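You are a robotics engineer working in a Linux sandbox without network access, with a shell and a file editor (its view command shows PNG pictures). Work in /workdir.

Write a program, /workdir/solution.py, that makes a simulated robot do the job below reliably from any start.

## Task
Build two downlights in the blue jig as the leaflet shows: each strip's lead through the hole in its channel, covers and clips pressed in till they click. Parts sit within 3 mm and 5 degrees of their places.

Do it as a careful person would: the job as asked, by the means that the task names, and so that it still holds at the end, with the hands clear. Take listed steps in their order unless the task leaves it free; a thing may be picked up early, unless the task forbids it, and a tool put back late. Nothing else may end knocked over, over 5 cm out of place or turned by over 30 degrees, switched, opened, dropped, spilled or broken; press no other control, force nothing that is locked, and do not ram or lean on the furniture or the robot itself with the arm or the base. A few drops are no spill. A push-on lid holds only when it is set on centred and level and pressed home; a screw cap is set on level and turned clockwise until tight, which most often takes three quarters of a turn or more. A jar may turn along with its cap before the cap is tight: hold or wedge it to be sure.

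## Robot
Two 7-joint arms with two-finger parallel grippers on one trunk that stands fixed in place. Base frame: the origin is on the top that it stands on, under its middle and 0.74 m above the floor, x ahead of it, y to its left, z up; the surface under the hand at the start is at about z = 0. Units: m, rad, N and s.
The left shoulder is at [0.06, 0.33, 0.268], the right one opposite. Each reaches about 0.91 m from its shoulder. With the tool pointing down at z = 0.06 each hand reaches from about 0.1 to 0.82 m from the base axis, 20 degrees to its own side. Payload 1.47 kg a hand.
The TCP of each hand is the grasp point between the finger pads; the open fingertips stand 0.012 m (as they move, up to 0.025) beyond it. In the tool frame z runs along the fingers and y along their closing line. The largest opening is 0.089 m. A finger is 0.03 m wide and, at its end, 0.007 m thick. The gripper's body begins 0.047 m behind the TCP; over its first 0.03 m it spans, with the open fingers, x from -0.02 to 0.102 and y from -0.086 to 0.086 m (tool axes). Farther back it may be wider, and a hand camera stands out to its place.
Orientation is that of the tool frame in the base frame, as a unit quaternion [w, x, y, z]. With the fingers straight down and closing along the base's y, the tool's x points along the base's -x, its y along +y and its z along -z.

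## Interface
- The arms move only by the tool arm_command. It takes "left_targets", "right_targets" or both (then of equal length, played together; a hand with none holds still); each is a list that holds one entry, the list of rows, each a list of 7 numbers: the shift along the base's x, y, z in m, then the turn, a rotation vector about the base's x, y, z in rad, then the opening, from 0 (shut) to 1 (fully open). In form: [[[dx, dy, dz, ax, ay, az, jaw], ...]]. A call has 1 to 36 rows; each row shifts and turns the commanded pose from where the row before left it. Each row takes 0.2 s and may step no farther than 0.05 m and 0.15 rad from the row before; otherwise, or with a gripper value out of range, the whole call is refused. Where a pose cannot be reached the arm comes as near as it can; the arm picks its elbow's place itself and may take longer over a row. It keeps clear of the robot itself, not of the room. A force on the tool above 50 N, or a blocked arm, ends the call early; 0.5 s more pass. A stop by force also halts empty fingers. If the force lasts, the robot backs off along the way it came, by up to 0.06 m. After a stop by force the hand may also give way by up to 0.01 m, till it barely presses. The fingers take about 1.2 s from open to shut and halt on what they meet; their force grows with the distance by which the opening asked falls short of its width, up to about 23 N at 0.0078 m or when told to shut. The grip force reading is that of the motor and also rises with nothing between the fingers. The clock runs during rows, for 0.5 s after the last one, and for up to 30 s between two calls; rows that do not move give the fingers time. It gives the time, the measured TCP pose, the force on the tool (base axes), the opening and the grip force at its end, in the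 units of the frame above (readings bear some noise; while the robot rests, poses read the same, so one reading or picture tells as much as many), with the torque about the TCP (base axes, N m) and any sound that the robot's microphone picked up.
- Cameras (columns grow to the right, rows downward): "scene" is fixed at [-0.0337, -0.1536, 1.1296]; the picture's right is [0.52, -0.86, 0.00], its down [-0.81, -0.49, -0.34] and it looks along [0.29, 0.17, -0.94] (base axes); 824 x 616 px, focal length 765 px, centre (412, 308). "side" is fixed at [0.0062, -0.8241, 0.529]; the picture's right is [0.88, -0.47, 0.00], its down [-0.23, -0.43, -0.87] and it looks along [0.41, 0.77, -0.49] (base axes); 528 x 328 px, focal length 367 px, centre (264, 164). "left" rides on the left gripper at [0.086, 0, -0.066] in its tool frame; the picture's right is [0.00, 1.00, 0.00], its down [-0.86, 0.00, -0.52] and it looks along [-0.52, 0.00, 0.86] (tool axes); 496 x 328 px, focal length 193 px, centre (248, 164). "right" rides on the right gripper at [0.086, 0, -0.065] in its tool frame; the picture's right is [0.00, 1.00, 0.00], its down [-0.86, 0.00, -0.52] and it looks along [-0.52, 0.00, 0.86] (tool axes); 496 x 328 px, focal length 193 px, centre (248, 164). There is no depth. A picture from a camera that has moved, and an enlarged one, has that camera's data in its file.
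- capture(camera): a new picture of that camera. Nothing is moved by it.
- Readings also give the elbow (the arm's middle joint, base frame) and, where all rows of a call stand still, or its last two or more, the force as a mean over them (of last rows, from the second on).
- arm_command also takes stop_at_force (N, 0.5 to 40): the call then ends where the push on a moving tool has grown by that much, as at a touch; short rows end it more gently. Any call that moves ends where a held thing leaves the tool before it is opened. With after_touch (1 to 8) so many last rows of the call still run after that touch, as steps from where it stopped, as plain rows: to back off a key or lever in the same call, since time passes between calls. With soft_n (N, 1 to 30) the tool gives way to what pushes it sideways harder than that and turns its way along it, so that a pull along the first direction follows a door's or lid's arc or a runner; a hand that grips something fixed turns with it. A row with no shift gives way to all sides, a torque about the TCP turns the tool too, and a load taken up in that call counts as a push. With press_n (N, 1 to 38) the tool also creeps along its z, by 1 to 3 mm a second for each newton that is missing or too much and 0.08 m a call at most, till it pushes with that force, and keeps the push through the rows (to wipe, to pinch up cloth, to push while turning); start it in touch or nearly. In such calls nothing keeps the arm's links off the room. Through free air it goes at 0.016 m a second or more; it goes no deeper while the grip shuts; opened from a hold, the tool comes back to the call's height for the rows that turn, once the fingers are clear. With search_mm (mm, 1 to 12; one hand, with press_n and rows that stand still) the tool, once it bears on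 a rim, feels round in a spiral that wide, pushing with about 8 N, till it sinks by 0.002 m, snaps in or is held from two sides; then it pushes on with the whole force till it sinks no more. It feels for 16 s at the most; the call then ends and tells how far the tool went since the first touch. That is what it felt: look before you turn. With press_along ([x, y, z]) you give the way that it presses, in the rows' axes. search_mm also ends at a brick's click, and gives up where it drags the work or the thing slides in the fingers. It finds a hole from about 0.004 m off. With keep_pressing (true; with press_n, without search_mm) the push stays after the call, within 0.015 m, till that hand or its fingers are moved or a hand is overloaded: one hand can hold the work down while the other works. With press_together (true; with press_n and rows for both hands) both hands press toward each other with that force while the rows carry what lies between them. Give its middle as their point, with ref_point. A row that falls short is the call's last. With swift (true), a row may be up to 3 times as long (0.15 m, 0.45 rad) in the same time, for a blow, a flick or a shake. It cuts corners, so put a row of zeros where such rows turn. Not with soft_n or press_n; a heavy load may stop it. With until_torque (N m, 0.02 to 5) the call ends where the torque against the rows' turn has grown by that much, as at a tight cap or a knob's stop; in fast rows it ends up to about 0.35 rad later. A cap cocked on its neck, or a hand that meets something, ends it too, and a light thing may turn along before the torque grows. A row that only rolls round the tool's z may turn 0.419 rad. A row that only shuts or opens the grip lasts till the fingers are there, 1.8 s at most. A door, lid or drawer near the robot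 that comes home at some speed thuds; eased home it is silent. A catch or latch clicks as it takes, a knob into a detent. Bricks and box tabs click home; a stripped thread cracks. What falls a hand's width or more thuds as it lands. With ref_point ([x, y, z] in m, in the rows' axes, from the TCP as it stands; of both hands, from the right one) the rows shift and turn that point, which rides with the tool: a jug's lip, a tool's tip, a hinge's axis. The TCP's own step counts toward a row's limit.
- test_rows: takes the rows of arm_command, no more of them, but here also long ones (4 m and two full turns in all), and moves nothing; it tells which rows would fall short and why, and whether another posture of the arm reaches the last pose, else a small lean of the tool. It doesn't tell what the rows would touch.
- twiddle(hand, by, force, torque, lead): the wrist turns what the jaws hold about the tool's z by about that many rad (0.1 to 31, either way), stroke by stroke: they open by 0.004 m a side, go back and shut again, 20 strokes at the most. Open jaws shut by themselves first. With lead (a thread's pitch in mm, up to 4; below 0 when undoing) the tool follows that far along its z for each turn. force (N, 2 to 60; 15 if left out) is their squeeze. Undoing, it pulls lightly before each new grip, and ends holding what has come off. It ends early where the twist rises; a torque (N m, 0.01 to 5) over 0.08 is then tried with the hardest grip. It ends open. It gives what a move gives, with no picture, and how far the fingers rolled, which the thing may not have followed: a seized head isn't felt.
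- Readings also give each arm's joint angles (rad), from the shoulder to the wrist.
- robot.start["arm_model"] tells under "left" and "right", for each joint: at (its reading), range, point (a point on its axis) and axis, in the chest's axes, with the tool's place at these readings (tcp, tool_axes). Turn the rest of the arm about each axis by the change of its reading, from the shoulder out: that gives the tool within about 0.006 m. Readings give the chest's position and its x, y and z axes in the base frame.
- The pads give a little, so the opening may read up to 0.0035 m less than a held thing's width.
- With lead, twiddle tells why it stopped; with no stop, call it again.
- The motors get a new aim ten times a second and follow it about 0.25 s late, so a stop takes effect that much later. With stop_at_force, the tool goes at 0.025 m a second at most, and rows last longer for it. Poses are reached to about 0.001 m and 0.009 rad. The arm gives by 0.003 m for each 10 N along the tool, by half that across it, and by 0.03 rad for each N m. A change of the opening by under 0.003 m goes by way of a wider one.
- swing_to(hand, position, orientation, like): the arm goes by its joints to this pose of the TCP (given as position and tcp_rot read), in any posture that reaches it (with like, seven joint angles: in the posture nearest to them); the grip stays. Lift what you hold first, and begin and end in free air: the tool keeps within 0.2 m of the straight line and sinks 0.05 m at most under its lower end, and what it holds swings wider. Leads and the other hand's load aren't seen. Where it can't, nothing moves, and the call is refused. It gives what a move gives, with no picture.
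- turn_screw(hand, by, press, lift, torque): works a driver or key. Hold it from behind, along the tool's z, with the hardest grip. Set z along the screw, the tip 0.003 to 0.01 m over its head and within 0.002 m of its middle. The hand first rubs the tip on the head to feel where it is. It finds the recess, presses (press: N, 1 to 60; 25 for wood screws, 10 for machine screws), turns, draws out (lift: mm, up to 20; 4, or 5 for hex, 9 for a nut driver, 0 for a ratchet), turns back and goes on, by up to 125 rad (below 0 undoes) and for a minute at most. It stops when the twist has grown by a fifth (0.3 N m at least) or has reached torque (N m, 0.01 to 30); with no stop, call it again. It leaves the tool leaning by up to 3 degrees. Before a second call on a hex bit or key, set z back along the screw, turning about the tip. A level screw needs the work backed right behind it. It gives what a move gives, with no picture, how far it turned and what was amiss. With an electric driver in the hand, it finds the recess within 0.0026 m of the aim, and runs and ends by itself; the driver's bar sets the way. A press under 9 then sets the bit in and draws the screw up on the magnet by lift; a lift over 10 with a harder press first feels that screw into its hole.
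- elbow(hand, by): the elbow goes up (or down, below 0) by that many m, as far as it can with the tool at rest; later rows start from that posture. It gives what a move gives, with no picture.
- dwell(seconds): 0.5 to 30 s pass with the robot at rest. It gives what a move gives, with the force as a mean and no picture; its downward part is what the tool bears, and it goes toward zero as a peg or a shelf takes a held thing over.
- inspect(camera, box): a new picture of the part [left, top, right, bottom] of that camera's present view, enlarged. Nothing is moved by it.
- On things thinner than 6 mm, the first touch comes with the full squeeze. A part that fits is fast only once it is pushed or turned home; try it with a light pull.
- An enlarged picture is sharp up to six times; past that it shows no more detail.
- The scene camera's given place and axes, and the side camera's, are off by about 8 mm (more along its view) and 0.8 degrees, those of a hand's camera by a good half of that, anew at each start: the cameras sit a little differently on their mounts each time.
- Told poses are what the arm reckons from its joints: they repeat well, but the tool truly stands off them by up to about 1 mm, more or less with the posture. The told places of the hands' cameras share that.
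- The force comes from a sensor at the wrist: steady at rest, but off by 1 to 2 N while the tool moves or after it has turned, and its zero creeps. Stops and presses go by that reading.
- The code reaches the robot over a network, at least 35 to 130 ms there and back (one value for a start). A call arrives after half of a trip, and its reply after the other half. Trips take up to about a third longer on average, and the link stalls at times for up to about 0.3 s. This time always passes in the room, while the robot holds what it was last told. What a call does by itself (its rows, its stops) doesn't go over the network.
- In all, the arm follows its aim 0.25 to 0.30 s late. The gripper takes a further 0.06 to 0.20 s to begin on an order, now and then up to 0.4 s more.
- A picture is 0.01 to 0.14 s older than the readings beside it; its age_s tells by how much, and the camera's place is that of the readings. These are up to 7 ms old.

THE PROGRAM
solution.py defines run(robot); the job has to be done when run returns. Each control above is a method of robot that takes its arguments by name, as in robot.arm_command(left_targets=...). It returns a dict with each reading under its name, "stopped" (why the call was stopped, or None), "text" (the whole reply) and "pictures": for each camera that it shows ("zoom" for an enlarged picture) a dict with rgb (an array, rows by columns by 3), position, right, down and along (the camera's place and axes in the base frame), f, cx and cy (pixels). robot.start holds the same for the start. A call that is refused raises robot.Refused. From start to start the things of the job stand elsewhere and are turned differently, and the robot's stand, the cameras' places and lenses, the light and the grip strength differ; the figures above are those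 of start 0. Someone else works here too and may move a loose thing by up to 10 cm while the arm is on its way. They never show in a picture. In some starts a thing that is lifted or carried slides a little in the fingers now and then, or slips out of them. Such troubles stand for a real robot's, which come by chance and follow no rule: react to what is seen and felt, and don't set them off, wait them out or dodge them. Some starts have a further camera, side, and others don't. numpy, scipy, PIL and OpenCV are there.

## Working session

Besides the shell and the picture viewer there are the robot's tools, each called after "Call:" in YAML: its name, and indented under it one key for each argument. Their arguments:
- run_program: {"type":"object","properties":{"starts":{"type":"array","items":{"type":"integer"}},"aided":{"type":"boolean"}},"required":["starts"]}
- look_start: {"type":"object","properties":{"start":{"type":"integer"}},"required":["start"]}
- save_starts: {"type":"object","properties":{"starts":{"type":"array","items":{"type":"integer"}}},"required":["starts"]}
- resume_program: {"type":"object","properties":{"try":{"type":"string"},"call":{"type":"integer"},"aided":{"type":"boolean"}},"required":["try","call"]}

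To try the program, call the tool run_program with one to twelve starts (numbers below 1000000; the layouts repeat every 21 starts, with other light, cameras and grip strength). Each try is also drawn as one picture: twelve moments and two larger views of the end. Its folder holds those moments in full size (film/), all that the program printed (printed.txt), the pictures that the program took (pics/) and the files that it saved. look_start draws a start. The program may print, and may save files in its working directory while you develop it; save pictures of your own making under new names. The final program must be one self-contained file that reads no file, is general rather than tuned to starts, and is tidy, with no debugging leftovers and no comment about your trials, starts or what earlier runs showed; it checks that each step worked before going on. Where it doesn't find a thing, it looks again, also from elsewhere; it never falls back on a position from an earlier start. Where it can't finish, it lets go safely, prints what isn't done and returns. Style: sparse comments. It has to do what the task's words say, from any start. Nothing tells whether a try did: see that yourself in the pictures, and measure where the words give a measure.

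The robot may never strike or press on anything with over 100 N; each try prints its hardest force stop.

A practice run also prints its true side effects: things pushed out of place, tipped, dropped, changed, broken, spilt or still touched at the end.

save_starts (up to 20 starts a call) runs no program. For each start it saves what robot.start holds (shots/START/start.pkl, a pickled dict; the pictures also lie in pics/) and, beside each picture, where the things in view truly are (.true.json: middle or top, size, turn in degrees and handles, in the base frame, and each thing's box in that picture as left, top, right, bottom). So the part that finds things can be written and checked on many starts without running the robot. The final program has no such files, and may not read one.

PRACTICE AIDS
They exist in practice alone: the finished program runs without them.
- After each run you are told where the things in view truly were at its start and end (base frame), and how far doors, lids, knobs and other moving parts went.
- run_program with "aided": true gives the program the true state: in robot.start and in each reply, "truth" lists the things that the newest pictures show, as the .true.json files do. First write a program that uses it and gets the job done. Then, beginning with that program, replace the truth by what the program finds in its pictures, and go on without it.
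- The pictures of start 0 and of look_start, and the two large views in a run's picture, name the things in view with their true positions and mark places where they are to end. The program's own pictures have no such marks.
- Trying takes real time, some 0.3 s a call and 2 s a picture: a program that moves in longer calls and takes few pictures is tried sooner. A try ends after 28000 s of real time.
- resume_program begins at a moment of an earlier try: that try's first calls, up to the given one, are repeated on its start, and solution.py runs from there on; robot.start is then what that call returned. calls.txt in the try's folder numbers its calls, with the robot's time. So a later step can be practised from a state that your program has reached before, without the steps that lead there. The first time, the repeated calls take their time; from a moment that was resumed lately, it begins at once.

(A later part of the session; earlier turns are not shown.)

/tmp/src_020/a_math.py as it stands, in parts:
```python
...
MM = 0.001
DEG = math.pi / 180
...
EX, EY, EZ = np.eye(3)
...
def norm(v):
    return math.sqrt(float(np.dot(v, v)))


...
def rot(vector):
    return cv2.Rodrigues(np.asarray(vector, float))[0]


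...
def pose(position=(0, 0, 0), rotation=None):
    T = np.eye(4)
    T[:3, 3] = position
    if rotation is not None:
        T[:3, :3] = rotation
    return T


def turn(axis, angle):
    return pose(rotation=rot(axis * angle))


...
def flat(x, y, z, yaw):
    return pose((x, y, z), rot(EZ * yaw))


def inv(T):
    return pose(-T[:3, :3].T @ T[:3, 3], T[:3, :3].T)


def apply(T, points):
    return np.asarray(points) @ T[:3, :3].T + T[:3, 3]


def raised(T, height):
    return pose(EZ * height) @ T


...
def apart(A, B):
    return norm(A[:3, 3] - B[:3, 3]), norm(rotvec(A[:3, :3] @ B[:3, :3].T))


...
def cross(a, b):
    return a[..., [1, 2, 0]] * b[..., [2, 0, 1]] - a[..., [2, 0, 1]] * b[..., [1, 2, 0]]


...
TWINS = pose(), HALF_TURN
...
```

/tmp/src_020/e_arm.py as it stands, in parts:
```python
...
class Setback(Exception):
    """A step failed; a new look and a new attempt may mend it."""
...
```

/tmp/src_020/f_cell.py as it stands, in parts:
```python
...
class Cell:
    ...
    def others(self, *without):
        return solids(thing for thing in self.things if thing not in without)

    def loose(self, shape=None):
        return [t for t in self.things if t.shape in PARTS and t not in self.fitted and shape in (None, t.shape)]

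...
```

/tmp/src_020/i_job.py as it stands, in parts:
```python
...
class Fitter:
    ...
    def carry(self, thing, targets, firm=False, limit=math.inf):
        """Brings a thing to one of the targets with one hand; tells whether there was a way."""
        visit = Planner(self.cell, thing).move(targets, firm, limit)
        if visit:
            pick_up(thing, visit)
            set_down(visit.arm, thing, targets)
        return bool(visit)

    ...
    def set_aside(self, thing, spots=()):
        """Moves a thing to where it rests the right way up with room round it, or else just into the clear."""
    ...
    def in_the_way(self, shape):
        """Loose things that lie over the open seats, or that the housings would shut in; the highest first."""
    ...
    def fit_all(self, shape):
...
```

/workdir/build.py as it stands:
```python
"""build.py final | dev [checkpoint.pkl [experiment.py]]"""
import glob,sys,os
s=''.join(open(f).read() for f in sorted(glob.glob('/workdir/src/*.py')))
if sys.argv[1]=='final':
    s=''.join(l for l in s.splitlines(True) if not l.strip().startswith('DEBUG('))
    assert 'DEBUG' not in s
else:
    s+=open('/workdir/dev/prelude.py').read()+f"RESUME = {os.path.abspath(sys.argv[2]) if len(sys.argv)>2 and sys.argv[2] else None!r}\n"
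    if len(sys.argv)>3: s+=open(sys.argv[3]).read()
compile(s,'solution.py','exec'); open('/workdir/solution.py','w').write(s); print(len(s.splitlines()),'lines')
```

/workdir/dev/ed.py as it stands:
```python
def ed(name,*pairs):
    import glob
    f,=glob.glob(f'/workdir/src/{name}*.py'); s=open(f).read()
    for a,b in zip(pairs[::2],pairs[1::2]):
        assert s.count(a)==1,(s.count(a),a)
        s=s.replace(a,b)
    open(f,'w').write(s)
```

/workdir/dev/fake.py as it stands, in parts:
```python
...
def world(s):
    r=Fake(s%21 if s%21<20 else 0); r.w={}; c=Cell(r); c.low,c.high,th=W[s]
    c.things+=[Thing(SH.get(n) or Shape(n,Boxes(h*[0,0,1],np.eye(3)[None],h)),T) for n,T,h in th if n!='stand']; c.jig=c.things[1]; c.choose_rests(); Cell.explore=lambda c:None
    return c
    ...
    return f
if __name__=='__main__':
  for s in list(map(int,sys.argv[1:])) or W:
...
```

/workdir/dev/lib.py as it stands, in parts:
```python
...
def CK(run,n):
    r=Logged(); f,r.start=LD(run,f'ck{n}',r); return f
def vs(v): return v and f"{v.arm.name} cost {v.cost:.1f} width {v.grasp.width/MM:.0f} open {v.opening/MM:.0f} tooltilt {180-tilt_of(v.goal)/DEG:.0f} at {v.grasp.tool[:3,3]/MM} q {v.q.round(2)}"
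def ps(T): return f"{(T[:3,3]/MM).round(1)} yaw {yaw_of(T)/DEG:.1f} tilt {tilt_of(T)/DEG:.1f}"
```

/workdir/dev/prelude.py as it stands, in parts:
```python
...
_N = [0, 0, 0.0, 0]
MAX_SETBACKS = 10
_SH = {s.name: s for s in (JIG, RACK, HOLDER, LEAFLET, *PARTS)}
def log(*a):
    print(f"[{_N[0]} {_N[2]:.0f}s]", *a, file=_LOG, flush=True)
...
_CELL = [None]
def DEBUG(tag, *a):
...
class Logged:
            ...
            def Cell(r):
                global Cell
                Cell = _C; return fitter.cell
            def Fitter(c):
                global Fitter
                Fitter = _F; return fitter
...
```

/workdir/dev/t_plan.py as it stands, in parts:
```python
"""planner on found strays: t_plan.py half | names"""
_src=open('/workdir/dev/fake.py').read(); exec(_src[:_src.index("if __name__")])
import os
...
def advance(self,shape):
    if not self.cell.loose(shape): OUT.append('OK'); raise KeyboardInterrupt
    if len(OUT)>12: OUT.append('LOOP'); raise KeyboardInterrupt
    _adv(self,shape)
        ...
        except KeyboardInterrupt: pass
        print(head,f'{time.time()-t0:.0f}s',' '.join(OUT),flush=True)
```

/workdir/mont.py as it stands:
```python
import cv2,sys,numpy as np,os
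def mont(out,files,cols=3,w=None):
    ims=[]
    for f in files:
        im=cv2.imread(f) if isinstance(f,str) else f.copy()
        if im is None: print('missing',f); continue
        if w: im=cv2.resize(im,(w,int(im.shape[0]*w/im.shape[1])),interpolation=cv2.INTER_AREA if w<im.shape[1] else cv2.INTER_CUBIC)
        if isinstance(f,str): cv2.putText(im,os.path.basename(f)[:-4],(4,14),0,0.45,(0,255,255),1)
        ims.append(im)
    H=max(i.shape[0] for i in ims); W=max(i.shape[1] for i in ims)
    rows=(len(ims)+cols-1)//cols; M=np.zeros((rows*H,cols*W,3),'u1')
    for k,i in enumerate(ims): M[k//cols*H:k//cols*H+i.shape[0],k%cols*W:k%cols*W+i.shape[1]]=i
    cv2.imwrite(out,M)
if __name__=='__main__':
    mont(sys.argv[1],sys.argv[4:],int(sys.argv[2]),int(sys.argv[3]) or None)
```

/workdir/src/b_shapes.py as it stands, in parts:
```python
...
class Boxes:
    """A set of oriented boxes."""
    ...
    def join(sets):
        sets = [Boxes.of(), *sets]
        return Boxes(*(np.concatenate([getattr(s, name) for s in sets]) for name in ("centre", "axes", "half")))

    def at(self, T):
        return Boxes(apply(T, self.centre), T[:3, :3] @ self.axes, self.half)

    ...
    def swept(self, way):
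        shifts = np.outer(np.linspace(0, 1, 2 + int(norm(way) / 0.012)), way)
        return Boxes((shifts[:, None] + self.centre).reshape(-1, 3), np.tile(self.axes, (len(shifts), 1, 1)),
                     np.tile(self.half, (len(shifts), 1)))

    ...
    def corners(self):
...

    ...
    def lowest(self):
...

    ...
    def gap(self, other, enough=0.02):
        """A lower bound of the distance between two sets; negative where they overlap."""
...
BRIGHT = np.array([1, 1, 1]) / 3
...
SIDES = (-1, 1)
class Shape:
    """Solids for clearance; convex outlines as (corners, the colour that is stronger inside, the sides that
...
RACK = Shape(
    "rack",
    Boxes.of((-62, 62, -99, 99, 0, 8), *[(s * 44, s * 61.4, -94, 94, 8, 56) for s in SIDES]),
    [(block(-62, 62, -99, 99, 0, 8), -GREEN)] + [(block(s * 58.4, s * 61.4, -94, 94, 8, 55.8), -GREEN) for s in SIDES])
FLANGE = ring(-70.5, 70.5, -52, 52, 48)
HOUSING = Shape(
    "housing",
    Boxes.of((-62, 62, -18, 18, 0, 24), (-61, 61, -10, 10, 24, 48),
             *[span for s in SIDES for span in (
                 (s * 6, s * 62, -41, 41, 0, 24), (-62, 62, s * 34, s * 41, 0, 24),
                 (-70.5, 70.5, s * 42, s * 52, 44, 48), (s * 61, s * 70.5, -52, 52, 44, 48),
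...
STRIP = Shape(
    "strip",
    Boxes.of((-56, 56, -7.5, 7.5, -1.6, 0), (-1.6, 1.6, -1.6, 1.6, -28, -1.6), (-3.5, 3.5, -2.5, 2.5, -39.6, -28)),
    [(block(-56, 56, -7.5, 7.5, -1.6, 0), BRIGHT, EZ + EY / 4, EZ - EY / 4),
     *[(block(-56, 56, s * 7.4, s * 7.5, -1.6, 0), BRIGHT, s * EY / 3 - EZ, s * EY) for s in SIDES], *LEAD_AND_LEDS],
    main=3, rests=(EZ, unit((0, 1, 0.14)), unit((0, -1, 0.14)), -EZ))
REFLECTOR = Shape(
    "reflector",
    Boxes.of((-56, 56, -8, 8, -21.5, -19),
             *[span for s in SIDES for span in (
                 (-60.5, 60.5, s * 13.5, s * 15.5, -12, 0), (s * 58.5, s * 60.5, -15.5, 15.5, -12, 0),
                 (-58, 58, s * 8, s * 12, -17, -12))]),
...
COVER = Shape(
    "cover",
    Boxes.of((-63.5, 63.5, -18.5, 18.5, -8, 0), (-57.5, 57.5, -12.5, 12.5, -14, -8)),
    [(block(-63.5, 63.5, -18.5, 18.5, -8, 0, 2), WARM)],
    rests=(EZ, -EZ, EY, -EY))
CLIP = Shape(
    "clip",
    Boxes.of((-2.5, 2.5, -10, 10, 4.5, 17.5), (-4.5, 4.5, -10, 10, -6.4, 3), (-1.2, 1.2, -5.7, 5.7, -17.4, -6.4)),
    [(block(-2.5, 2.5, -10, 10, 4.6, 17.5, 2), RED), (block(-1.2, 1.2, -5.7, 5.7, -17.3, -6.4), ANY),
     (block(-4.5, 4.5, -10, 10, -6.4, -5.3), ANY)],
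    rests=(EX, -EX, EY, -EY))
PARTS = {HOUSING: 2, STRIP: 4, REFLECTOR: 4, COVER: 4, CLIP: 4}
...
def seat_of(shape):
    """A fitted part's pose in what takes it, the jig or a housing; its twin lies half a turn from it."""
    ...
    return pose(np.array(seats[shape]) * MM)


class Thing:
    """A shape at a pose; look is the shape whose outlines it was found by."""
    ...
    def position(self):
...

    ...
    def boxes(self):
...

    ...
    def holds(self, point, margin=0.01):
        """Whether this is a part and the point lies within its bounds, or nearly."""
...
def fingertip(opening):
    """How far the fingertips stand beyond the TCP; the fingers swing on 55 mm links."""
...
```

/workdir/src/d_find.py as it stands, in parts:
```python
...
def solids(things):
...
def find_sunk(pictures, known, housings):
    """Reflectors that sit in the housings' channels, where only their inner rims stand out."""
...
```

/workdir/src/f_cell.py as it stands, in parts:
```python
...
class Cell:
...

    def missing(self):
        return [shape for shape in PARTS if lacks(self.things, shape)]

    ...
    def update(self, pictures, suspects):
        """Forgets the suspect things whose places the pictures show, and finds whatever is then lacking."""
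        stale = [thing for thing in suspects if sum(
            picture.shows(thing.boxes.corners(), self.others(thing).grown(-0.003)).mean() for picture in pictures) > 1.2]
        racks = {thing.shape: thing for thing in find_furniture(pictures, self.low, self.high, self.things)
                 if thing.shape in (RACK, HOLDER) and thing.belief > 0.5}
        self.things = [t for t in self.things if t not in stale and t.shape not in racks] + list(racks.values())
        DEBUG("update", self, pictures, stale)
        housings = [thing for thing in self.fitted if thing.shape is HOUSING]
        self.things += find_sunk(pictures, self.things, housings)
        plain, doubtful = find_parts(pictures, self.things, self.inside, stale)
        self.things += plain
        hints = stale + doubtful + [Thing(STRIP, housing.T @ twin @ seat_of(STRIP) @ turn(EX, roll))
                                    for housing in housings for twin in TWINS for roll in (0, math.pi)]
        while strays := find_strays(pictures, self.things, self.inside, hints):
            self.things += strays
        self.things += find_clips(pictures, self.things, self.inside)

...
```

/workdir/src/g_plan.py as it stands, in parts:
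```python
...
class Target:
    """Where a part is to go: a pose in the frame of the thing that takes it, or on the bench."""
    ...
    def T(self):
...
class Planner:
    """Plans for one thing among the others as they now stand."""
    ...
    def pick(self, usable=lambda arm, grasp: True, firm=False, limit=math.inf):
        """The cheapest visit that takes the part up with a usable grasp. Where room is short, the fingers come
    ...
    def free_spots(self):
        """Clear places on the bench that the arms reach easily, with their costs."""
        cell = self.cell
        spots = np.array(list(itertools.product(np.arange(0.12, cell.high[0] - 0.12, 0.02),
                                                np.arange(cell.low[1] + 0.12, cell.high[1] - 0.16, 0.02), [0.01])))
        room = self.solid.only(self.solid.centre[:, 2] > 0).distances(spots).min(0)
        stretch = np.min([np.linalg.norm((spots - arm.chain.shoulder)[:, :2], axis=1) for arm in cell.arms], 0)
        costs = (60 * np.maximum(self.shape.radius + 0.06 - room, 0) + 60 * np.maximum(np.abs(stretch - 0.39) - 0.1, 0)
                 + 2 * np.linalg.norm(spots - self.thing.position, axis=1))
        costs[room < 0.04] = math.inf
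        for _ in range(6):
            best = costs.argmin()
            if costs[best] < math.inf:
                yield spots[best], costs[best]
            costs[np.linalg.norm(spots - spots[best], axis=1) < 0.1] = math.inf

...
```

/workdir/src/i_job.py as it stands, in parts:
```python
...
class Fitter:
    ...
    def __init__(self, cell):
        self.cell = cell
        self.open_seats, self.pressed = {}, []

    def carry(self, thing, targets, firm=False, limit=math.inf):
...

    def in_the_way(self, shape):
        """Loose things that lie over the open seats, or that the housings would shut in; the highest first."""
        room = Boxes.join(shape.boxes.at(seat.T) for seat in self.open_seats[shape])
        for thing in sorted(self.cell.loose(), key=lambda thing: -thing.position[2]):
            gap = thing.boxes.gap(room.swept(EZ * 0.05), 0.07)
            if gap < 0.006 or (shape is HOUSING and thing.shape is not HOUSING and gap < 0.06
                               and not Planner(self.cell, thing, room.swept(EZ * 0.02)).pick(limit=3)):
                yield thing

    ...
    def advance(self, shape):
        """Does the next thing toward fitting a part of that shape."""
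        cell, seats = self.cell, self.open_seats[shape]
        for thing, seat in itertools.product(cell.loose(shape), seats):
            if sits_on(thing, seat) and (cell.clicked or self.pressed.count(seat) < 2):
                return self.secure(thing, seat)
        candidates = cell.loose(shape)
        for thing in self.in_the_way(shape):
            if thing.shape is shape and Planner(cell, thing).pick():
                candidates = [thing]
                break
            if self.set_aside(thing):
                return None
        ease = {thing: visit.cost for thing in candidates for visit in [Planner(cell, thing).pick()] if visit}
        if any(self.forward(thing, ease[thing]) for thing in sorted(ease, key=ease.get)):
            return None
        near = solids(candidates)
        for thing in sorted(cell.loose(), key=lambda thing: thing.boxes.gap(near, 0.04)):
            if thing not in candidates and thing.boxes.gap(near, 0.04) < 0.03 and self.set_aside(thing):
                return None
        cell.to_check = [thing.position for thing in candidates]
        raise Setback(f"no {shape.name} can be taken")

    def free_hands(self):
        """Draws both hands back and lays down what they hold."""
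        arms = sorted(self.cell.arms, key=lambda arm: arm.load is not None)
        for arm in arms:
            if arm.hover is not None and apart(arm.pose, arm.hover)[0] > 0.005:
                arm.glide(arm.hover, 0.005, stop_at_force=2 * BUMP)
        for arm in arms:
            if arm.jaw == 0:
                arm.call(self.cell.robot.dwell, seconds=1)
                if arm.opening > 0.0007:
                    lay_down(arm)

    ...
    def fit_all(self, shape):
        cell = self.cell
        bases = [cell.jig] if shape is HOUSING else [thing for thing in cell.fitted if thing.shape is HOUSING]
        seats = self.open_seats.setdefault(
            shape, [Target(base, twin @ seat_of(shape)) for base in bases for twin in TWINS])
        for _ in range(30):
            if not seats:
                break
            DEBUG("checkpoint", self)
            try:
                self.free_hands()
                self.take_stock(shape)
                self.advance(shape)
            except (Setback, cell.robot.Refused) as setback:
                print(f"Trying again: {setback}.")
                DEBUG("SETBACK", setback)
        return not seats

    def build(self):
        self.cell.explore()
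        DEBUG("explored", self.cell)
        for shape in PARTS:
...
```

```bash
cd /workdir && cat > /tmp/e.py <<'EOF'
import sys; sys.path.insert(0,'/workdir/dev')
from ed import ed
ed('g_',
'''               *[(EZ, way, 35, [(*(way * depth), 0.2 * (3 - depth)) for depth in (0, 2.5)], (0,), 4.5)
''','''               *[(EZ, way, 35, [(*(way * depth + cross(EZ, way) * aside), 0.2 * (3 - depth) + 0.03 * abs(aside))
                                for depth in (0, 3) for aside in (-12, 0, 12)], (0,), 4.5)
''')
EOF
python3 /tmp/e.py; cat > /tmp/t.py <<'EOF'
exec(open('/workdir/dev/lib.py').read())
f=CK('017_start68',146); c=f.cell
t=c.loose(CLIP)[2]; print(ps(t.T))
rng=np.random.default_rng(1); T=t.T.copy()
for i in range(6):
    t0=time.time(); v=Planner(c,t).pick(); print(vs(v), round(time.time()-t0,1), v and (inv(c.jig.T)@v.goal@pose(EZ*fingertip(.035)))[:3,3]/MM)
    t.T=pose(rng.normal(0,.0005,3))@T@pose((0,0,0),rot(rng.normal(0,.04,3)))
EOF
python3 /tmp/t.py 2>&1 | tail -40
```

```text
[238.9 242.3  11.3] yaw -178.0 tilt 88.8
left cost 5.0 width 35 open 49 tooltilt 25 at [17.14   17.6029  0.    ] q [ 0.33 -0.5  -0.    2.72  0.13  1.34  0.3 ] 0.9 [-102.712    72.2349   13.5504]
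left cost 5.6 width 35 open 49 tooltilt 12 at [21.1119 12.5669  0.    ] q [ 0.5  -0.74 -0.    2.87  0.02  1.22  0.51] 1.0 [-102.7259   72.8218   10.7182]
right cost 5.4 width 35 open 49 tooltilt 11 at [21.1119 12.5669  0.    ] q [1.22 0.54 0.   1.53 0.2  1.14 1.1 ] 1.0 [-103.1661   72.4717   10.7768]
left cost 5.0 width 35 open 49 tooltilt 24 at [17.14   17.6029  0.    ] q [ 0.31 -0.53 -0.    2.74  0.14  1.33  0.28] 0.7 [-103.1017   71.9939   13.1651]
left cost 6.0 width 35 open 44 tooltilt 12 at [21.1119 12.5669  0.    ] q [ 0.46 -0.74 -0.    2.86  0.05  1.23  0.5 ] 1.8 [-103.2896   71.7824   10.8123]
left cost 4.9 width 35 open 49 tooltilt 25 at [17.14   17.6029  0.    ] q [ 0.36 -0.48 -0.    2.71  0.12  1.34  0.32] 0.7 [-104.0486   71.298    13.5689]
```

```bash
cd /workdir && cat > /tmp/e.py <<'EOF'
import sys; sys.path.insert(0,'/workdir/dev')
from ed import ed
ed('g_','0.2 * (3 - depth) + 0.03 * abs(aside)','0.2 * (3 - depth) + 0.06 * abs(aside)')
ed('f_',
'''    def missing(self):
''','''    def housings(self):
        return [thing for thing in self.fitted if thing.shape is HOUSING]

    def missing(self):
''',
'''        housings = [thing for thing in self.fitted if thing.shape is HOUSING]
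        self.things += find_sunk(pictures, self.things, housings)
''','''        self.things += find_sunk(pictures, self.things, self.housings())
''',
'for housing in housings for twin in TWINS for roll','for housing in self.housings() for twin in TWINS for roll')
ed('i_',
'''        self.open_seats, self.pressed = {}, []
''','''        self.open_seats, self.pressed, self.to_lift = {}, [], []

    def seats(self, shape):
        bases = [self.cell.jig] if shape is HOUSING else self.cell.housings()
        return [Target(base, twin @ seat_of(shape)) for base in bases for twin in TWINS]
''',
'''    def in_the_way(self, shape):
        """Loose things that lie over the open seats, or that the housings would shut in; the highest first."""
        room = Boxes.join(shape.boxes.at(seat.T) for seat in self.open_seats[shape])
''','''    def in_the_way(self, shape, seats):
        """Loose things that lie over the seats, or that the housings would shut in; the highest first."""
        room = Boxes.join(shape.boxes.at(seat.T) for seat in seats)
''',
'self.in_the_way(shape):','self.in_the_way(shape, seats):',
'''    def free_hands(self):
''','''    def shift(self, housing, targets):
        """Carries a housing together with what is fitted in it. One that does not arrive is given up."""
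        cell = self.cell
        parts = {thing: inv(housing.T) @ thing.T for thing in cell.fitted if housing.holds(thing.position)}
        whole = Thing(Shape("housing", solids(parts).at(inv(housing.T)), [(FLANGE, BRIGHT, EZ)]), housing.T, 0.8)
        cell.things = [thing for thing in cell.things if thing not in parts] + [whole]
        try:
            if not self.carry(whole, targets, True):
                raise Setback("no way to shift a housing")
        finally:
            cell.to_check.append(cell.jig.position)
            if whole in cell.things:
                cell.things = [thing for thing in cell.things if thing is not whole] + list(parts)
                for thing, T in parts.items():
                    thing.T = whole.T @ T
            else:
                cell.fitted = [thing for thing in cell.fitted if thing not in parts]
                for seats in self.open_seats.values():
                    seats[:] = [seat for seat in seats if seat.base is not housing]

    def over_jig(self, thing):
        return (np.abs(apply(inv(self.cell.jig.T), thing.position)[:2]) < (0.11, 0.15)).all()

    def lifted(self):
        return [housing for housing in self.cell.housings() if not self.over_jig(housing)]

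    def shut_in(self, shape):
        """Whether no part of that shape is to be had, unless from between or under the housings."""
        return all(self.over_jig(thing) and not any(housing.holds(thing.position, MM) for housing in self.cell.housings())
                   for thing in self.cell.loose(shape))

    def rescue(self, shape):
        """Does the next thing toward freeing a part that is shut in; the housings wait on the rack meanwhile."""
        cell = self.cell
        nests = [nest for nest in self.seats(HOUSING) if all(apart(nest.T, h.T)[0] > 0.03 for h in cell.housings())]
        if nests and any(self.set_aside(thing) for thing in self.in_the_way(HOUSING, nests)):
            return
        if self.to_lift and self.shut_in(shape):
            housing = self.to_lift.pop()
            spots = [Target(rack, flat(0, y * 0.06, 0.0557, side * 20 * DEG))
                     for rack in cell.things if rack.shape is RACK for y in SIDES for side in SIDES]
            self.shift(housing, [spot for spot in spots if HOUSING.boxes.at(raised(spot.T, -0.016)).swept(EZ * 0.1)
                                 .gap(cell.others(spot.base)) > 0.005])
        else:
            self.to_lift = []
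            for housing in self.lifted()[:1]:
                self.shift(housing, nests)

    def free_hands(self):
''',
'''        cell = self.cell
        bases = [cell.jig] if shape is HOUSING else [thing for thing in cell.fitted if thing.shape is HOUSING]
        seats = self.open_seats.setdefault(
            shape, [Target(base, twin @ seat_of(shape)) for base in bases for twin in TWINS])
        for _ in range(30):
''','''        cell, seats, setbacks = self.cell, self.open_seats.setdefault(shape, self.seats(shape)), []
        for _ in range(36):
''',
'''                self.advance(shape)
''','''                (self.rescue if self.to_lift or self.lifted() else self.advance)(shape)
''',
'''                DEBUG("SETBACK", setback)
''','''                DEBUG("SETBACK", setback)
                setbacks.append(len(seats))
                if setbacks.count(len(seats)) in (3, 7, 12):
                    self.to_lift = sorted(cell.housings(), key=lambda housing: -sum(
                        norm(thing.position - housing.position) for thing in cell.loose(shape)))
''')
EOF
python3 /tmp/e.py; ls dev/strays | wc -l; (timeout 570 python3 dev/t_plan.py 0 > /tmp/p0.txt 2>&1 & timeout 570 python3 dev/t_plan.py 1 > /tmp/p1.txt 2>&1; wait); cat /tmp/p0.txt /tmp/p1.txt | grep -v "OK$" | cut -c1-200; cat /tmp/p0.txt /tmp/p1.txt | grep -c "OK$"
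```

```text
54
Trying again: no reflector can be taken.
23_94 reflector t175 p0 [43.  1. 10.] y1 0s no reflector can be taken
29
```

```bash
cd /workdir && cat > /tmp/e.py <<'EOF'
import sys; sys.path.insert(0,'/workdir/dev')
from ed import ed
ed('i_','if setbacks.count(len(seats)) in (3, 7, 12):','if shape is not HOUSING and setbacks.count(len(seats)) in (3, 7, 12):')
EOF
python3 /tmp/e.py; cat > dev/t_resc.py <<'EOF'
"""offline rescue: t_resc.py worlds..."""
_src=open('/workdir/dev/fake.py').read(); exec(_src[:_src.index("if __name__")])
import builtins
def DEBUG(*a):
    if a[0]=='SETBACK': OUT.append('!'+('' if 'can be taken' in str(a[1]) else str(a[1])))
_print=print
def print(*a,**k):
    if not str(a[0]).startswith('Trying'): _print(*a,**k)
Cell.look_round=Cell.look_everywhere=lambda *a:None
CASES=[(STRIP,10,3,82),(REFLECTOR,20,0,0),(REFLECTOR,-30,2,180),(REFLECTOR,0,-4,52),(COVER,10,5,90),(COVER,-20,0,0),(CLIP,5,5,0),(CLIP,-10,50,0)]
for s in map(int,sys.argv[1:]):
  for shape,x,y,roll in CASES:
    c=world(s); f=Fitter(c); OUT=[]
    for sh in PARTS:
        f.open_seats[sh]=seats=f.seats(sh)
        for t in c.loose(sh)[sh is shape:]: t.T=seats.pop().T; c.fitted.append(t)
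        if sh is shape: break
    t,=c.loose(shape); T=c.jig.T@pose((x*MM,y*MM,0))@(turn(EY,90*DEG) if shape is CLIP else turn(EX,roll*DEG)); T=pose(T[:3,3]-apply(T,shape.corners.mean(0)))@T; t.T=raised(T,.01-shape.boxes.at(T).lowest())
    t0=time.time(); ok=f.fit_all(shape)
    print(s%21,shape.name,x,y,roll,ok,f'{time.time()-t0:.0f}s',' '.join(OUT),flush=True)
EOF
(timeout 570 python3 dev/t_resc.py 21 25 27 > /tmp/p0.txt 2>&1 & timeout 570 python3 dev/t_resc.py 30 33 37 > /tmp/p1.txt 2>&1; wait); cat /tmp/p0.txt /tmp/p1.txt | cut -c1-220 | tail -50
```

```text
0 strip 10 3 82 True 13s ! ! ! hoL0.1>aside clR1.6>aside clL2.0w20>aside hoL0.1>aside stR2.3w2 stL0.6>aside hoL0.3 hoL0.1 stL0.1
0 reflector 20 0 0 True 4s ! ! ! hoL0.1>aside reR10.8w2>aside hoL0.0 reR0.1
0 reflector -30 2 180 True 12s ! ! ! hoL0.1>aside hoL0.1>aside clR1.6>aside reR2.9w31 reL1.3>aside clL2.0w20>aside hoL0.3 hoL0.0 reL0.0
0 reflector 0 -4 52 False 6s ! ! ! ! ! ! ! ! ! ! ! ! ! ! ! ! ! ! ! ! ! ! ! ! ! ! ! ! ! ! ! ! !
0 cover 10 5 90 True 10s ! ! ! hoL0.1>aside clR1.6>aside clL2.0w20>aside hoL0.1>aside coL2.1w14>aside hoL0.3 hoL0.0 coR0.0
0 cover -20 0 0 True 10s ! ! ! hoL0.1>aside hoL0.1>aside coL0.8>aside clR1.6>aside clR2.0w20>aside hoL0.2 hoL0.0 coL0.0
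0 clip 5 5 0 True 29s ! ! ! hoL0.1>aside clR5.0w35>aside hoL0.0 clL1.7w20 clR0.7
0 clip -10 50 0 True 34s ! ! ! hoL0.1>aside clR2.9w20>aside hoL0.0 clR1.8w20 clL0.7
4 strip 10 3 82 True 11s ! ! ! hoL0.1>aside clR2.1w20>aside hoL0.0>aside stR2.3w2 stL0.6>aside clL1.8w20>aside hoL0.3 hoL0.1 stL0.0
4 reflector 20 0 0 True 9s ! ! ! hoL0.0>aside reL10.7w2>aside clL1.8w20>aside hoL0.0 reL0.0
4 reflector -30 2 180 True 10s ! ! ! hoL0.0>aside clL1.8w20>aside hoL0.1>aside reL2.8w31 reR1.4>aside clR2.1w20>aside hoL0.3 hoL0.0 reR0.0
4 reflector 0 -4 52 False 6s ! ! ! ! ! ! ! ! ! ! ! ! ! ! ! ! ! ! ! ! ! ! ! ! ! ! ! ! ! ! ! ! !
4 cover 10 5 90 True 10s ! ! ! hoL0.1>aside clR2.1w20>aside hoL0.0>aside coL2.1w14>aside clL2.1w20>aside hoL0.2 hoL0.0 coR0.0
4 cover -20 0 0 True 7s ! ! ! hoL0.0>aside clL2.1w20>aside hoL0.1>aside coL0.8>aside clR2.1w20>aside hoL0.2 hoL0.0 coL0.0
4 clip 5 5 0 True 12s ! ! ! hoL0.0>aside clR5.0w35>aside hoL0.0 clL0.3
4 clip -10 50 0 True 13s ! ! ! hoL0.0>aside clL2.9w20>aside hoL0.0 clL0.3
6 strip 10 3 82 True 10s ! ! ! hoL0.1>aside clR2.9w20>aside hoL0.1>aside stL2.3w2 stR0.9>aside hoL0.3 hoL0.1 stR0.0
6 reflector 20 0 0 True 4s ! ! ! hoL0.1>aside reR10.8w2>aside hoL0.0 reR0.1
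6 reflector -30 2 180 True 10s ! ! ! hoL0.1>aside hoL0.1>aside clR2.9w20>aside reL2.8w31 reR1.4>aside hoL0.3 hoL0.0 reL0.1
6 reflector 0 -4 52 False 6s ! ! ! ! ! ! ! ! ! ! ! ! ! ! ! ! ! ! ! ! ! ! ! ! ! ! ! ! ! ! ! ! !
6 cover 10 5 90 True 8s ! ! ! hoL0.1>aside clR2.9w20>aside hoL0.1>aside coL2.1w14>aside hoL0.3 hoL0.1 coR0.0
6 cover -20 0 0 True 7s ! ! ! hoL0.1>aside hoL0.1>aside coL0.8>aside clR2.9w20>aside hoL0.3 hoL0.0 coL0.0
6 clip 5 5 0 True 31s ! ! ! hoL0.1>aside clR5.0w35>aside hoL0.0 clL1.7w20 clR0.7
6 clip -10 50 0 True 36s ! ! ! hoL0.1>aside clR2.9w20>aside hoL0.0 clR1.8w20 clL0.7
9 strip 10 3 82 True 19s ! ! ! hoL0.1>aside clR1.9w20>aside hoL0.1>aside stR2.3w2 stL0.6>aside hoL0.3 hoL0.1 stL0.0
9 reflector 20 0 0 True 14s ! ! ! hoL0.1>aside reR10.8w2>aside hoL0.0 reR0.0
9 reflector -30 2 180 True 18s ! ! ! hoL0.1>aside hoL0.1>aside reL2.8w31 reR1.4>aside clL1.8w20>aside hoL0.3 hoL0.0 reR0.0
9 reflector 0 -4 52 False 77s ! ! ! ! ! ! ! ! ! ! ! ! ! ! ! ! ! ! ! ! ! ! ! ! ! ! ! ! ! ! ! ! !
9 cover 10 5 90 True 13s ! ! ! hoL0.1>aside clR2.0w20>aside hoL0.0>aside coL2.1w14>aside hoL0.3 hoL0.1 coL0.0
9 cover -20 0 0 True 12s ! ! ! hoL0.0>aside hoL0.1>aside coL0.8>aside clL1.8w20>aside hoL0.3 hoL0.0 coL0.0
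9 clip 5 5 0 True 29s ! ! ! hoL0.0>aside clR5.0w35>aside hoL0.0 clL1.7w20 clR0.7
9 clip -10 50 0 True 33s ! ! ! hoL0.0>aside clR2.9w20>aside hoL0.0 clR1.8w20 clL0.7
12 strip 10 3 82 True 10s ! ! ! hoR0.1>aside clR3.2w35>aside hoL0.1>aside stL2.3w2 stR0.9>aside hoL0.3 hoL0.0 stR0.0
12 reflector 20 0 0 True 4s ! ! ! hoL0.1>aside reL10.8w2>aside hoL0.0 reR0.0
12 reflector -30 2 180 True 13s clR3.4w35>aside ! ! ! hoL0.1>aside hoL0.1>aside reR2.8w31 reL1.2>aside hoL0.3 hoL0.0 reL0.1
12 reflector 0 -4 52 False 6s ! ! ! ! ! ! ! ! ! ! ! ! ! ! ! ! ! ! ! ! ! ! ! ! ! ! ! ! ! ! ! ! !
12 cover 10 5 90 True 10s ! ! ! hoR0.1>aside clR3.2w35>aside hoL0.1>aside coR2.1w14>aside hoL0.2 hoL0.0 coR0.0
12 cover -20 0 0 True 9s clL3.7w35>aside ! ! ! hoL0.1>aside hoL0.1>aside coR0.8>aside hoL0.3 hoL0.0 coR0.0
12 clip 5 5 0 True 17s ! ! ! hoL0.1>aside clL5.0w35>aside hoL0.0 clR1.1w20>aside clR0.3
12 clip -10 50 0 True 22s ! ! ! hoL0.1>aside clL2.9w20>aside hoL0.0 clR1.0w20>aside clL0.4
16 strip 10 3 82 True 21s ! ! ! hoL0.1>aside clR5.8w35>aside clR1.0w20>aside hoL0.1>aside stR2.3w2 stL0.6>aside hoL0.3 hoL0.1 stL0.0
16 reflector 20 0 0 True 4s ! ! ! hoL0.1>aside reL10.7w2>aside hoL0.0 reL0.0
16 reflector -30 2 180 True 17s ! ! ! hoL0.1>aside hoL0.1>aside reL2.8w31 reR1.4>aside clR5.8w35>aside clR1.0w20>aside hoL0.3 hoL0.0 reL0.1
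16 reflector 0 -4 52 False 6s ! ! ! ! ! ! ! ! ! ! ! ! ! ! ! ! ! ! ! ! ! ! ! ! ! ! ! ! ! ! ! ! !
16 cover 10 5 90 True 14s ! ! ! hoL0.1>aside clR5.8w35>aside clR1.0w20>aside hoL0.1>aside coL2.1w14>aside hoL0.3 hoL0.0 coL0.0
16 cover -20 0 0 True 14s ! ! ! hoL0.1>aside hoL0.1>aside coL0.8>aside clR5.8w35>aside clR1.0w20>aside hoL0.3 hoL0.0 coL0.0
16 clip 5 5 0 True 32s ! ! ! hoL0.1>aside clR5.0w35>aside hoL0.0 clL1.7w20 clR0.7
16 clip -10 50 0 True 41s ! ! ! hoL0.1>aside clL2.9w20>aside hoL0.0 clL1.7w20 clR0.7
```

```bash
cd /workdir && cat > /tmp/e.py <<'EOF'
import sys; sys.path.insert(0,'/workdir/dev')
from ed import ed
ed('i_',
'''        return all(self.over_jig(thing) and not any(housing.holds(thing.position, MM) for housing in self.cell.housings())
                   for thing in self.cell.loose(shape))
''','''        def in_channel(thing):
            return thing.position[2] > 0.05 and any(h.holds(thing.position, MM) for h in self.cell.housings())

        return all(self.over_jig(thing) and not in_channel(thing) for thing in self.cell.loose(shape))
''',
'''        if nests and any(self.set_aside(thing) for thing in self.in_the_way(HOUSING, nests)):
            return
''','''        for thing in self.in_the_way(HOUSING, nests):
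            if (not self.to_lift or Planner(cell, thing).pick(limit=7)) and self.set_aside(thing):
                return
''',
'self.to_lift = sorted(cell.housings(), key','self.to_lift = sorted(filter(self.over_jig, cell.housings()), key')
EOF
python3 /tmp/e.py; cat > dev/x_trap.py <<'EOF'

_TRAP = {85: REFLECTOR, 87: CLIP, 94: STRIP}.get(int(os.getcwd().split("start")[-1]) if "start" in os.getcwd() else 0)
if _TRAP:
    _fit_all, _way = Fitter.fit_all, Fitter.in_the_way
    def fit_all(self, shape):
        cell = self.cell
        if shape is HOUSING and not cell.fitted:
            _CELL[0] = cell
            local = {REFLECTOR: pose((0.005, 0, 0.0325)), CLIP: pose((0.005, 0.05, 0.015)) @ turn(EY, 90 * DEG), STRIP: pose((0.005, 0.03, 0.051)) @ turn(EX, 14 * DEG)}[_TRAP]
            for thing in sorted(cell.loose(_TRAP), key=lambda t: getattr(Planner(cell, t).pick(), "cost", 99)):
                try:
                    if self.carry(thing, [Target(None, cell.jig.T @ local)], limit=4): break
                except Setback as e:
                    log("TRAP", e); break
            log("TRAP set")
            Fitter.in_the_way = lambda s, sh, seats: (t for t in _way(s, sh, seats) if len(cell.housings()) == 2 or not (t.shape is _TRAP and norm((t.position - cell.jig.position)[:2]) < 0.06))
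        return _fit_all(self, shape)
    Fitter.fit_all = fit_all
EOF
sed -i 's/MAX_SETBACKS = 10/MAX_SETBACKS = 14/' dev/prelude.py
(timeout 500 python3 dev/t_resc.py 21 2>&1 | cut -c1-200 > /tmp/p0.txt & (timeout 300 python3 dev/fake.py 26 30; timeout 200 python3 dev/t_stray.py 017_start70:99) 2>&1 | cut -c1-400 > /tmp/p1.txt; wait); tail -12 /tmp/p0.txt; tail -12 /tmp/p1.txt; python3 build.py dev "" dev/x_trap.py; df -h . | tail -1; du -sh runs
```

```text
0 strip 10 3 82 True 15s ! ! ! hoL0.1>aside clR1.6>aside clL2.0w20>aside hoL0.1>aside stR2.3w2 stL0.6>aside hoL0.3 hoL0.1 stL0.1
0 reflector 20 0 0 True 13s ! ! ! hoL0.1>aside hoL0.1>aside reL0.8>aside clR1.6>aside clL2.0w20>aside hoL0.3 hoL0.0 reL0.0
0 reflector -30 2 180 True 13s ! ! ! hoL0.1>aside hoL0.1>aside clR1.6>aside reR2.9w31 reL1.3>aside clL2.0w20>aside hoL0.3 hoL0.0 reL0.0
0 reflector 0 -4 52 True 14s ! ! ! hoL0.1>aside clR1.6>aside clL2.0w20>aside hoL0.1>aside reL5.0w32>aside hoL0.3 hoL0.1 reL0.2
0 cover 10 5 90 True 13s ! ! ! hoL0.1>aside clR1.6>aside clL2.0w20>aside hoL0.1>aside coL2.1w14>aside hoL0.3 hoL0.0 coR0.0
0 cover -20 0 0 True 12s ! ! ! hoL0.1>aside hoL0.1>aside coL0.8>aside clR1.6>aside clR2.0w20>aside hoL0.2 hoL0.0 coL0.0
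0 clip 5 5 0 True 37s ! ! ! hoL0.1>aside clR5.0w35>aside hoL0.0 clL1.7w20 clR0.7
0 clip -10 50 0 True 44s ! ! ! hoL0.1>aside clR2.9w20>aside hoL0.0 clR1.8w20 clL0.7
5 51 s 76 stL0.1>aside clL5.3w35>aside hoL0.1 hoL0.6 stL0.0 stL0.0 stL0.0 stL4.0w7 stR2.0 reL0.1 reL0.1 reR0.6 reL4.5 coR0.0 coR0.0 coR0.1 coL0.1 clL0.4 clR1.1w20>aside clR0.3 clL1.3w20>aside clL0.4 clR2.1w20 clL0.3
9 147 s 85 stL0.0>aside clL1.8w20>aside hoL0.1 hoL0.5 stL0.0 stL0.1 stL0.9 stL3.7w2 stR0.9 reL0.1 reR0.1 reL1.0 reR1.6 coR0.0 coR0.1 coR0.1 coR1.7 clR0.4 clL1.1w20>aside clL0.4 clL1.6>aside clR1.8w20 clL1.4 clL2.0w20>aside clR1.8w20 clL0.2
017_start70 99 0s  
2489 lines
/dev/vda        252G   14G   68G  17% /
12G	runs
```

```bash
cd /workdir
rm -rf /tmp/src_020; cp -r src /tmp/src_020
```

```text
(no output)
```

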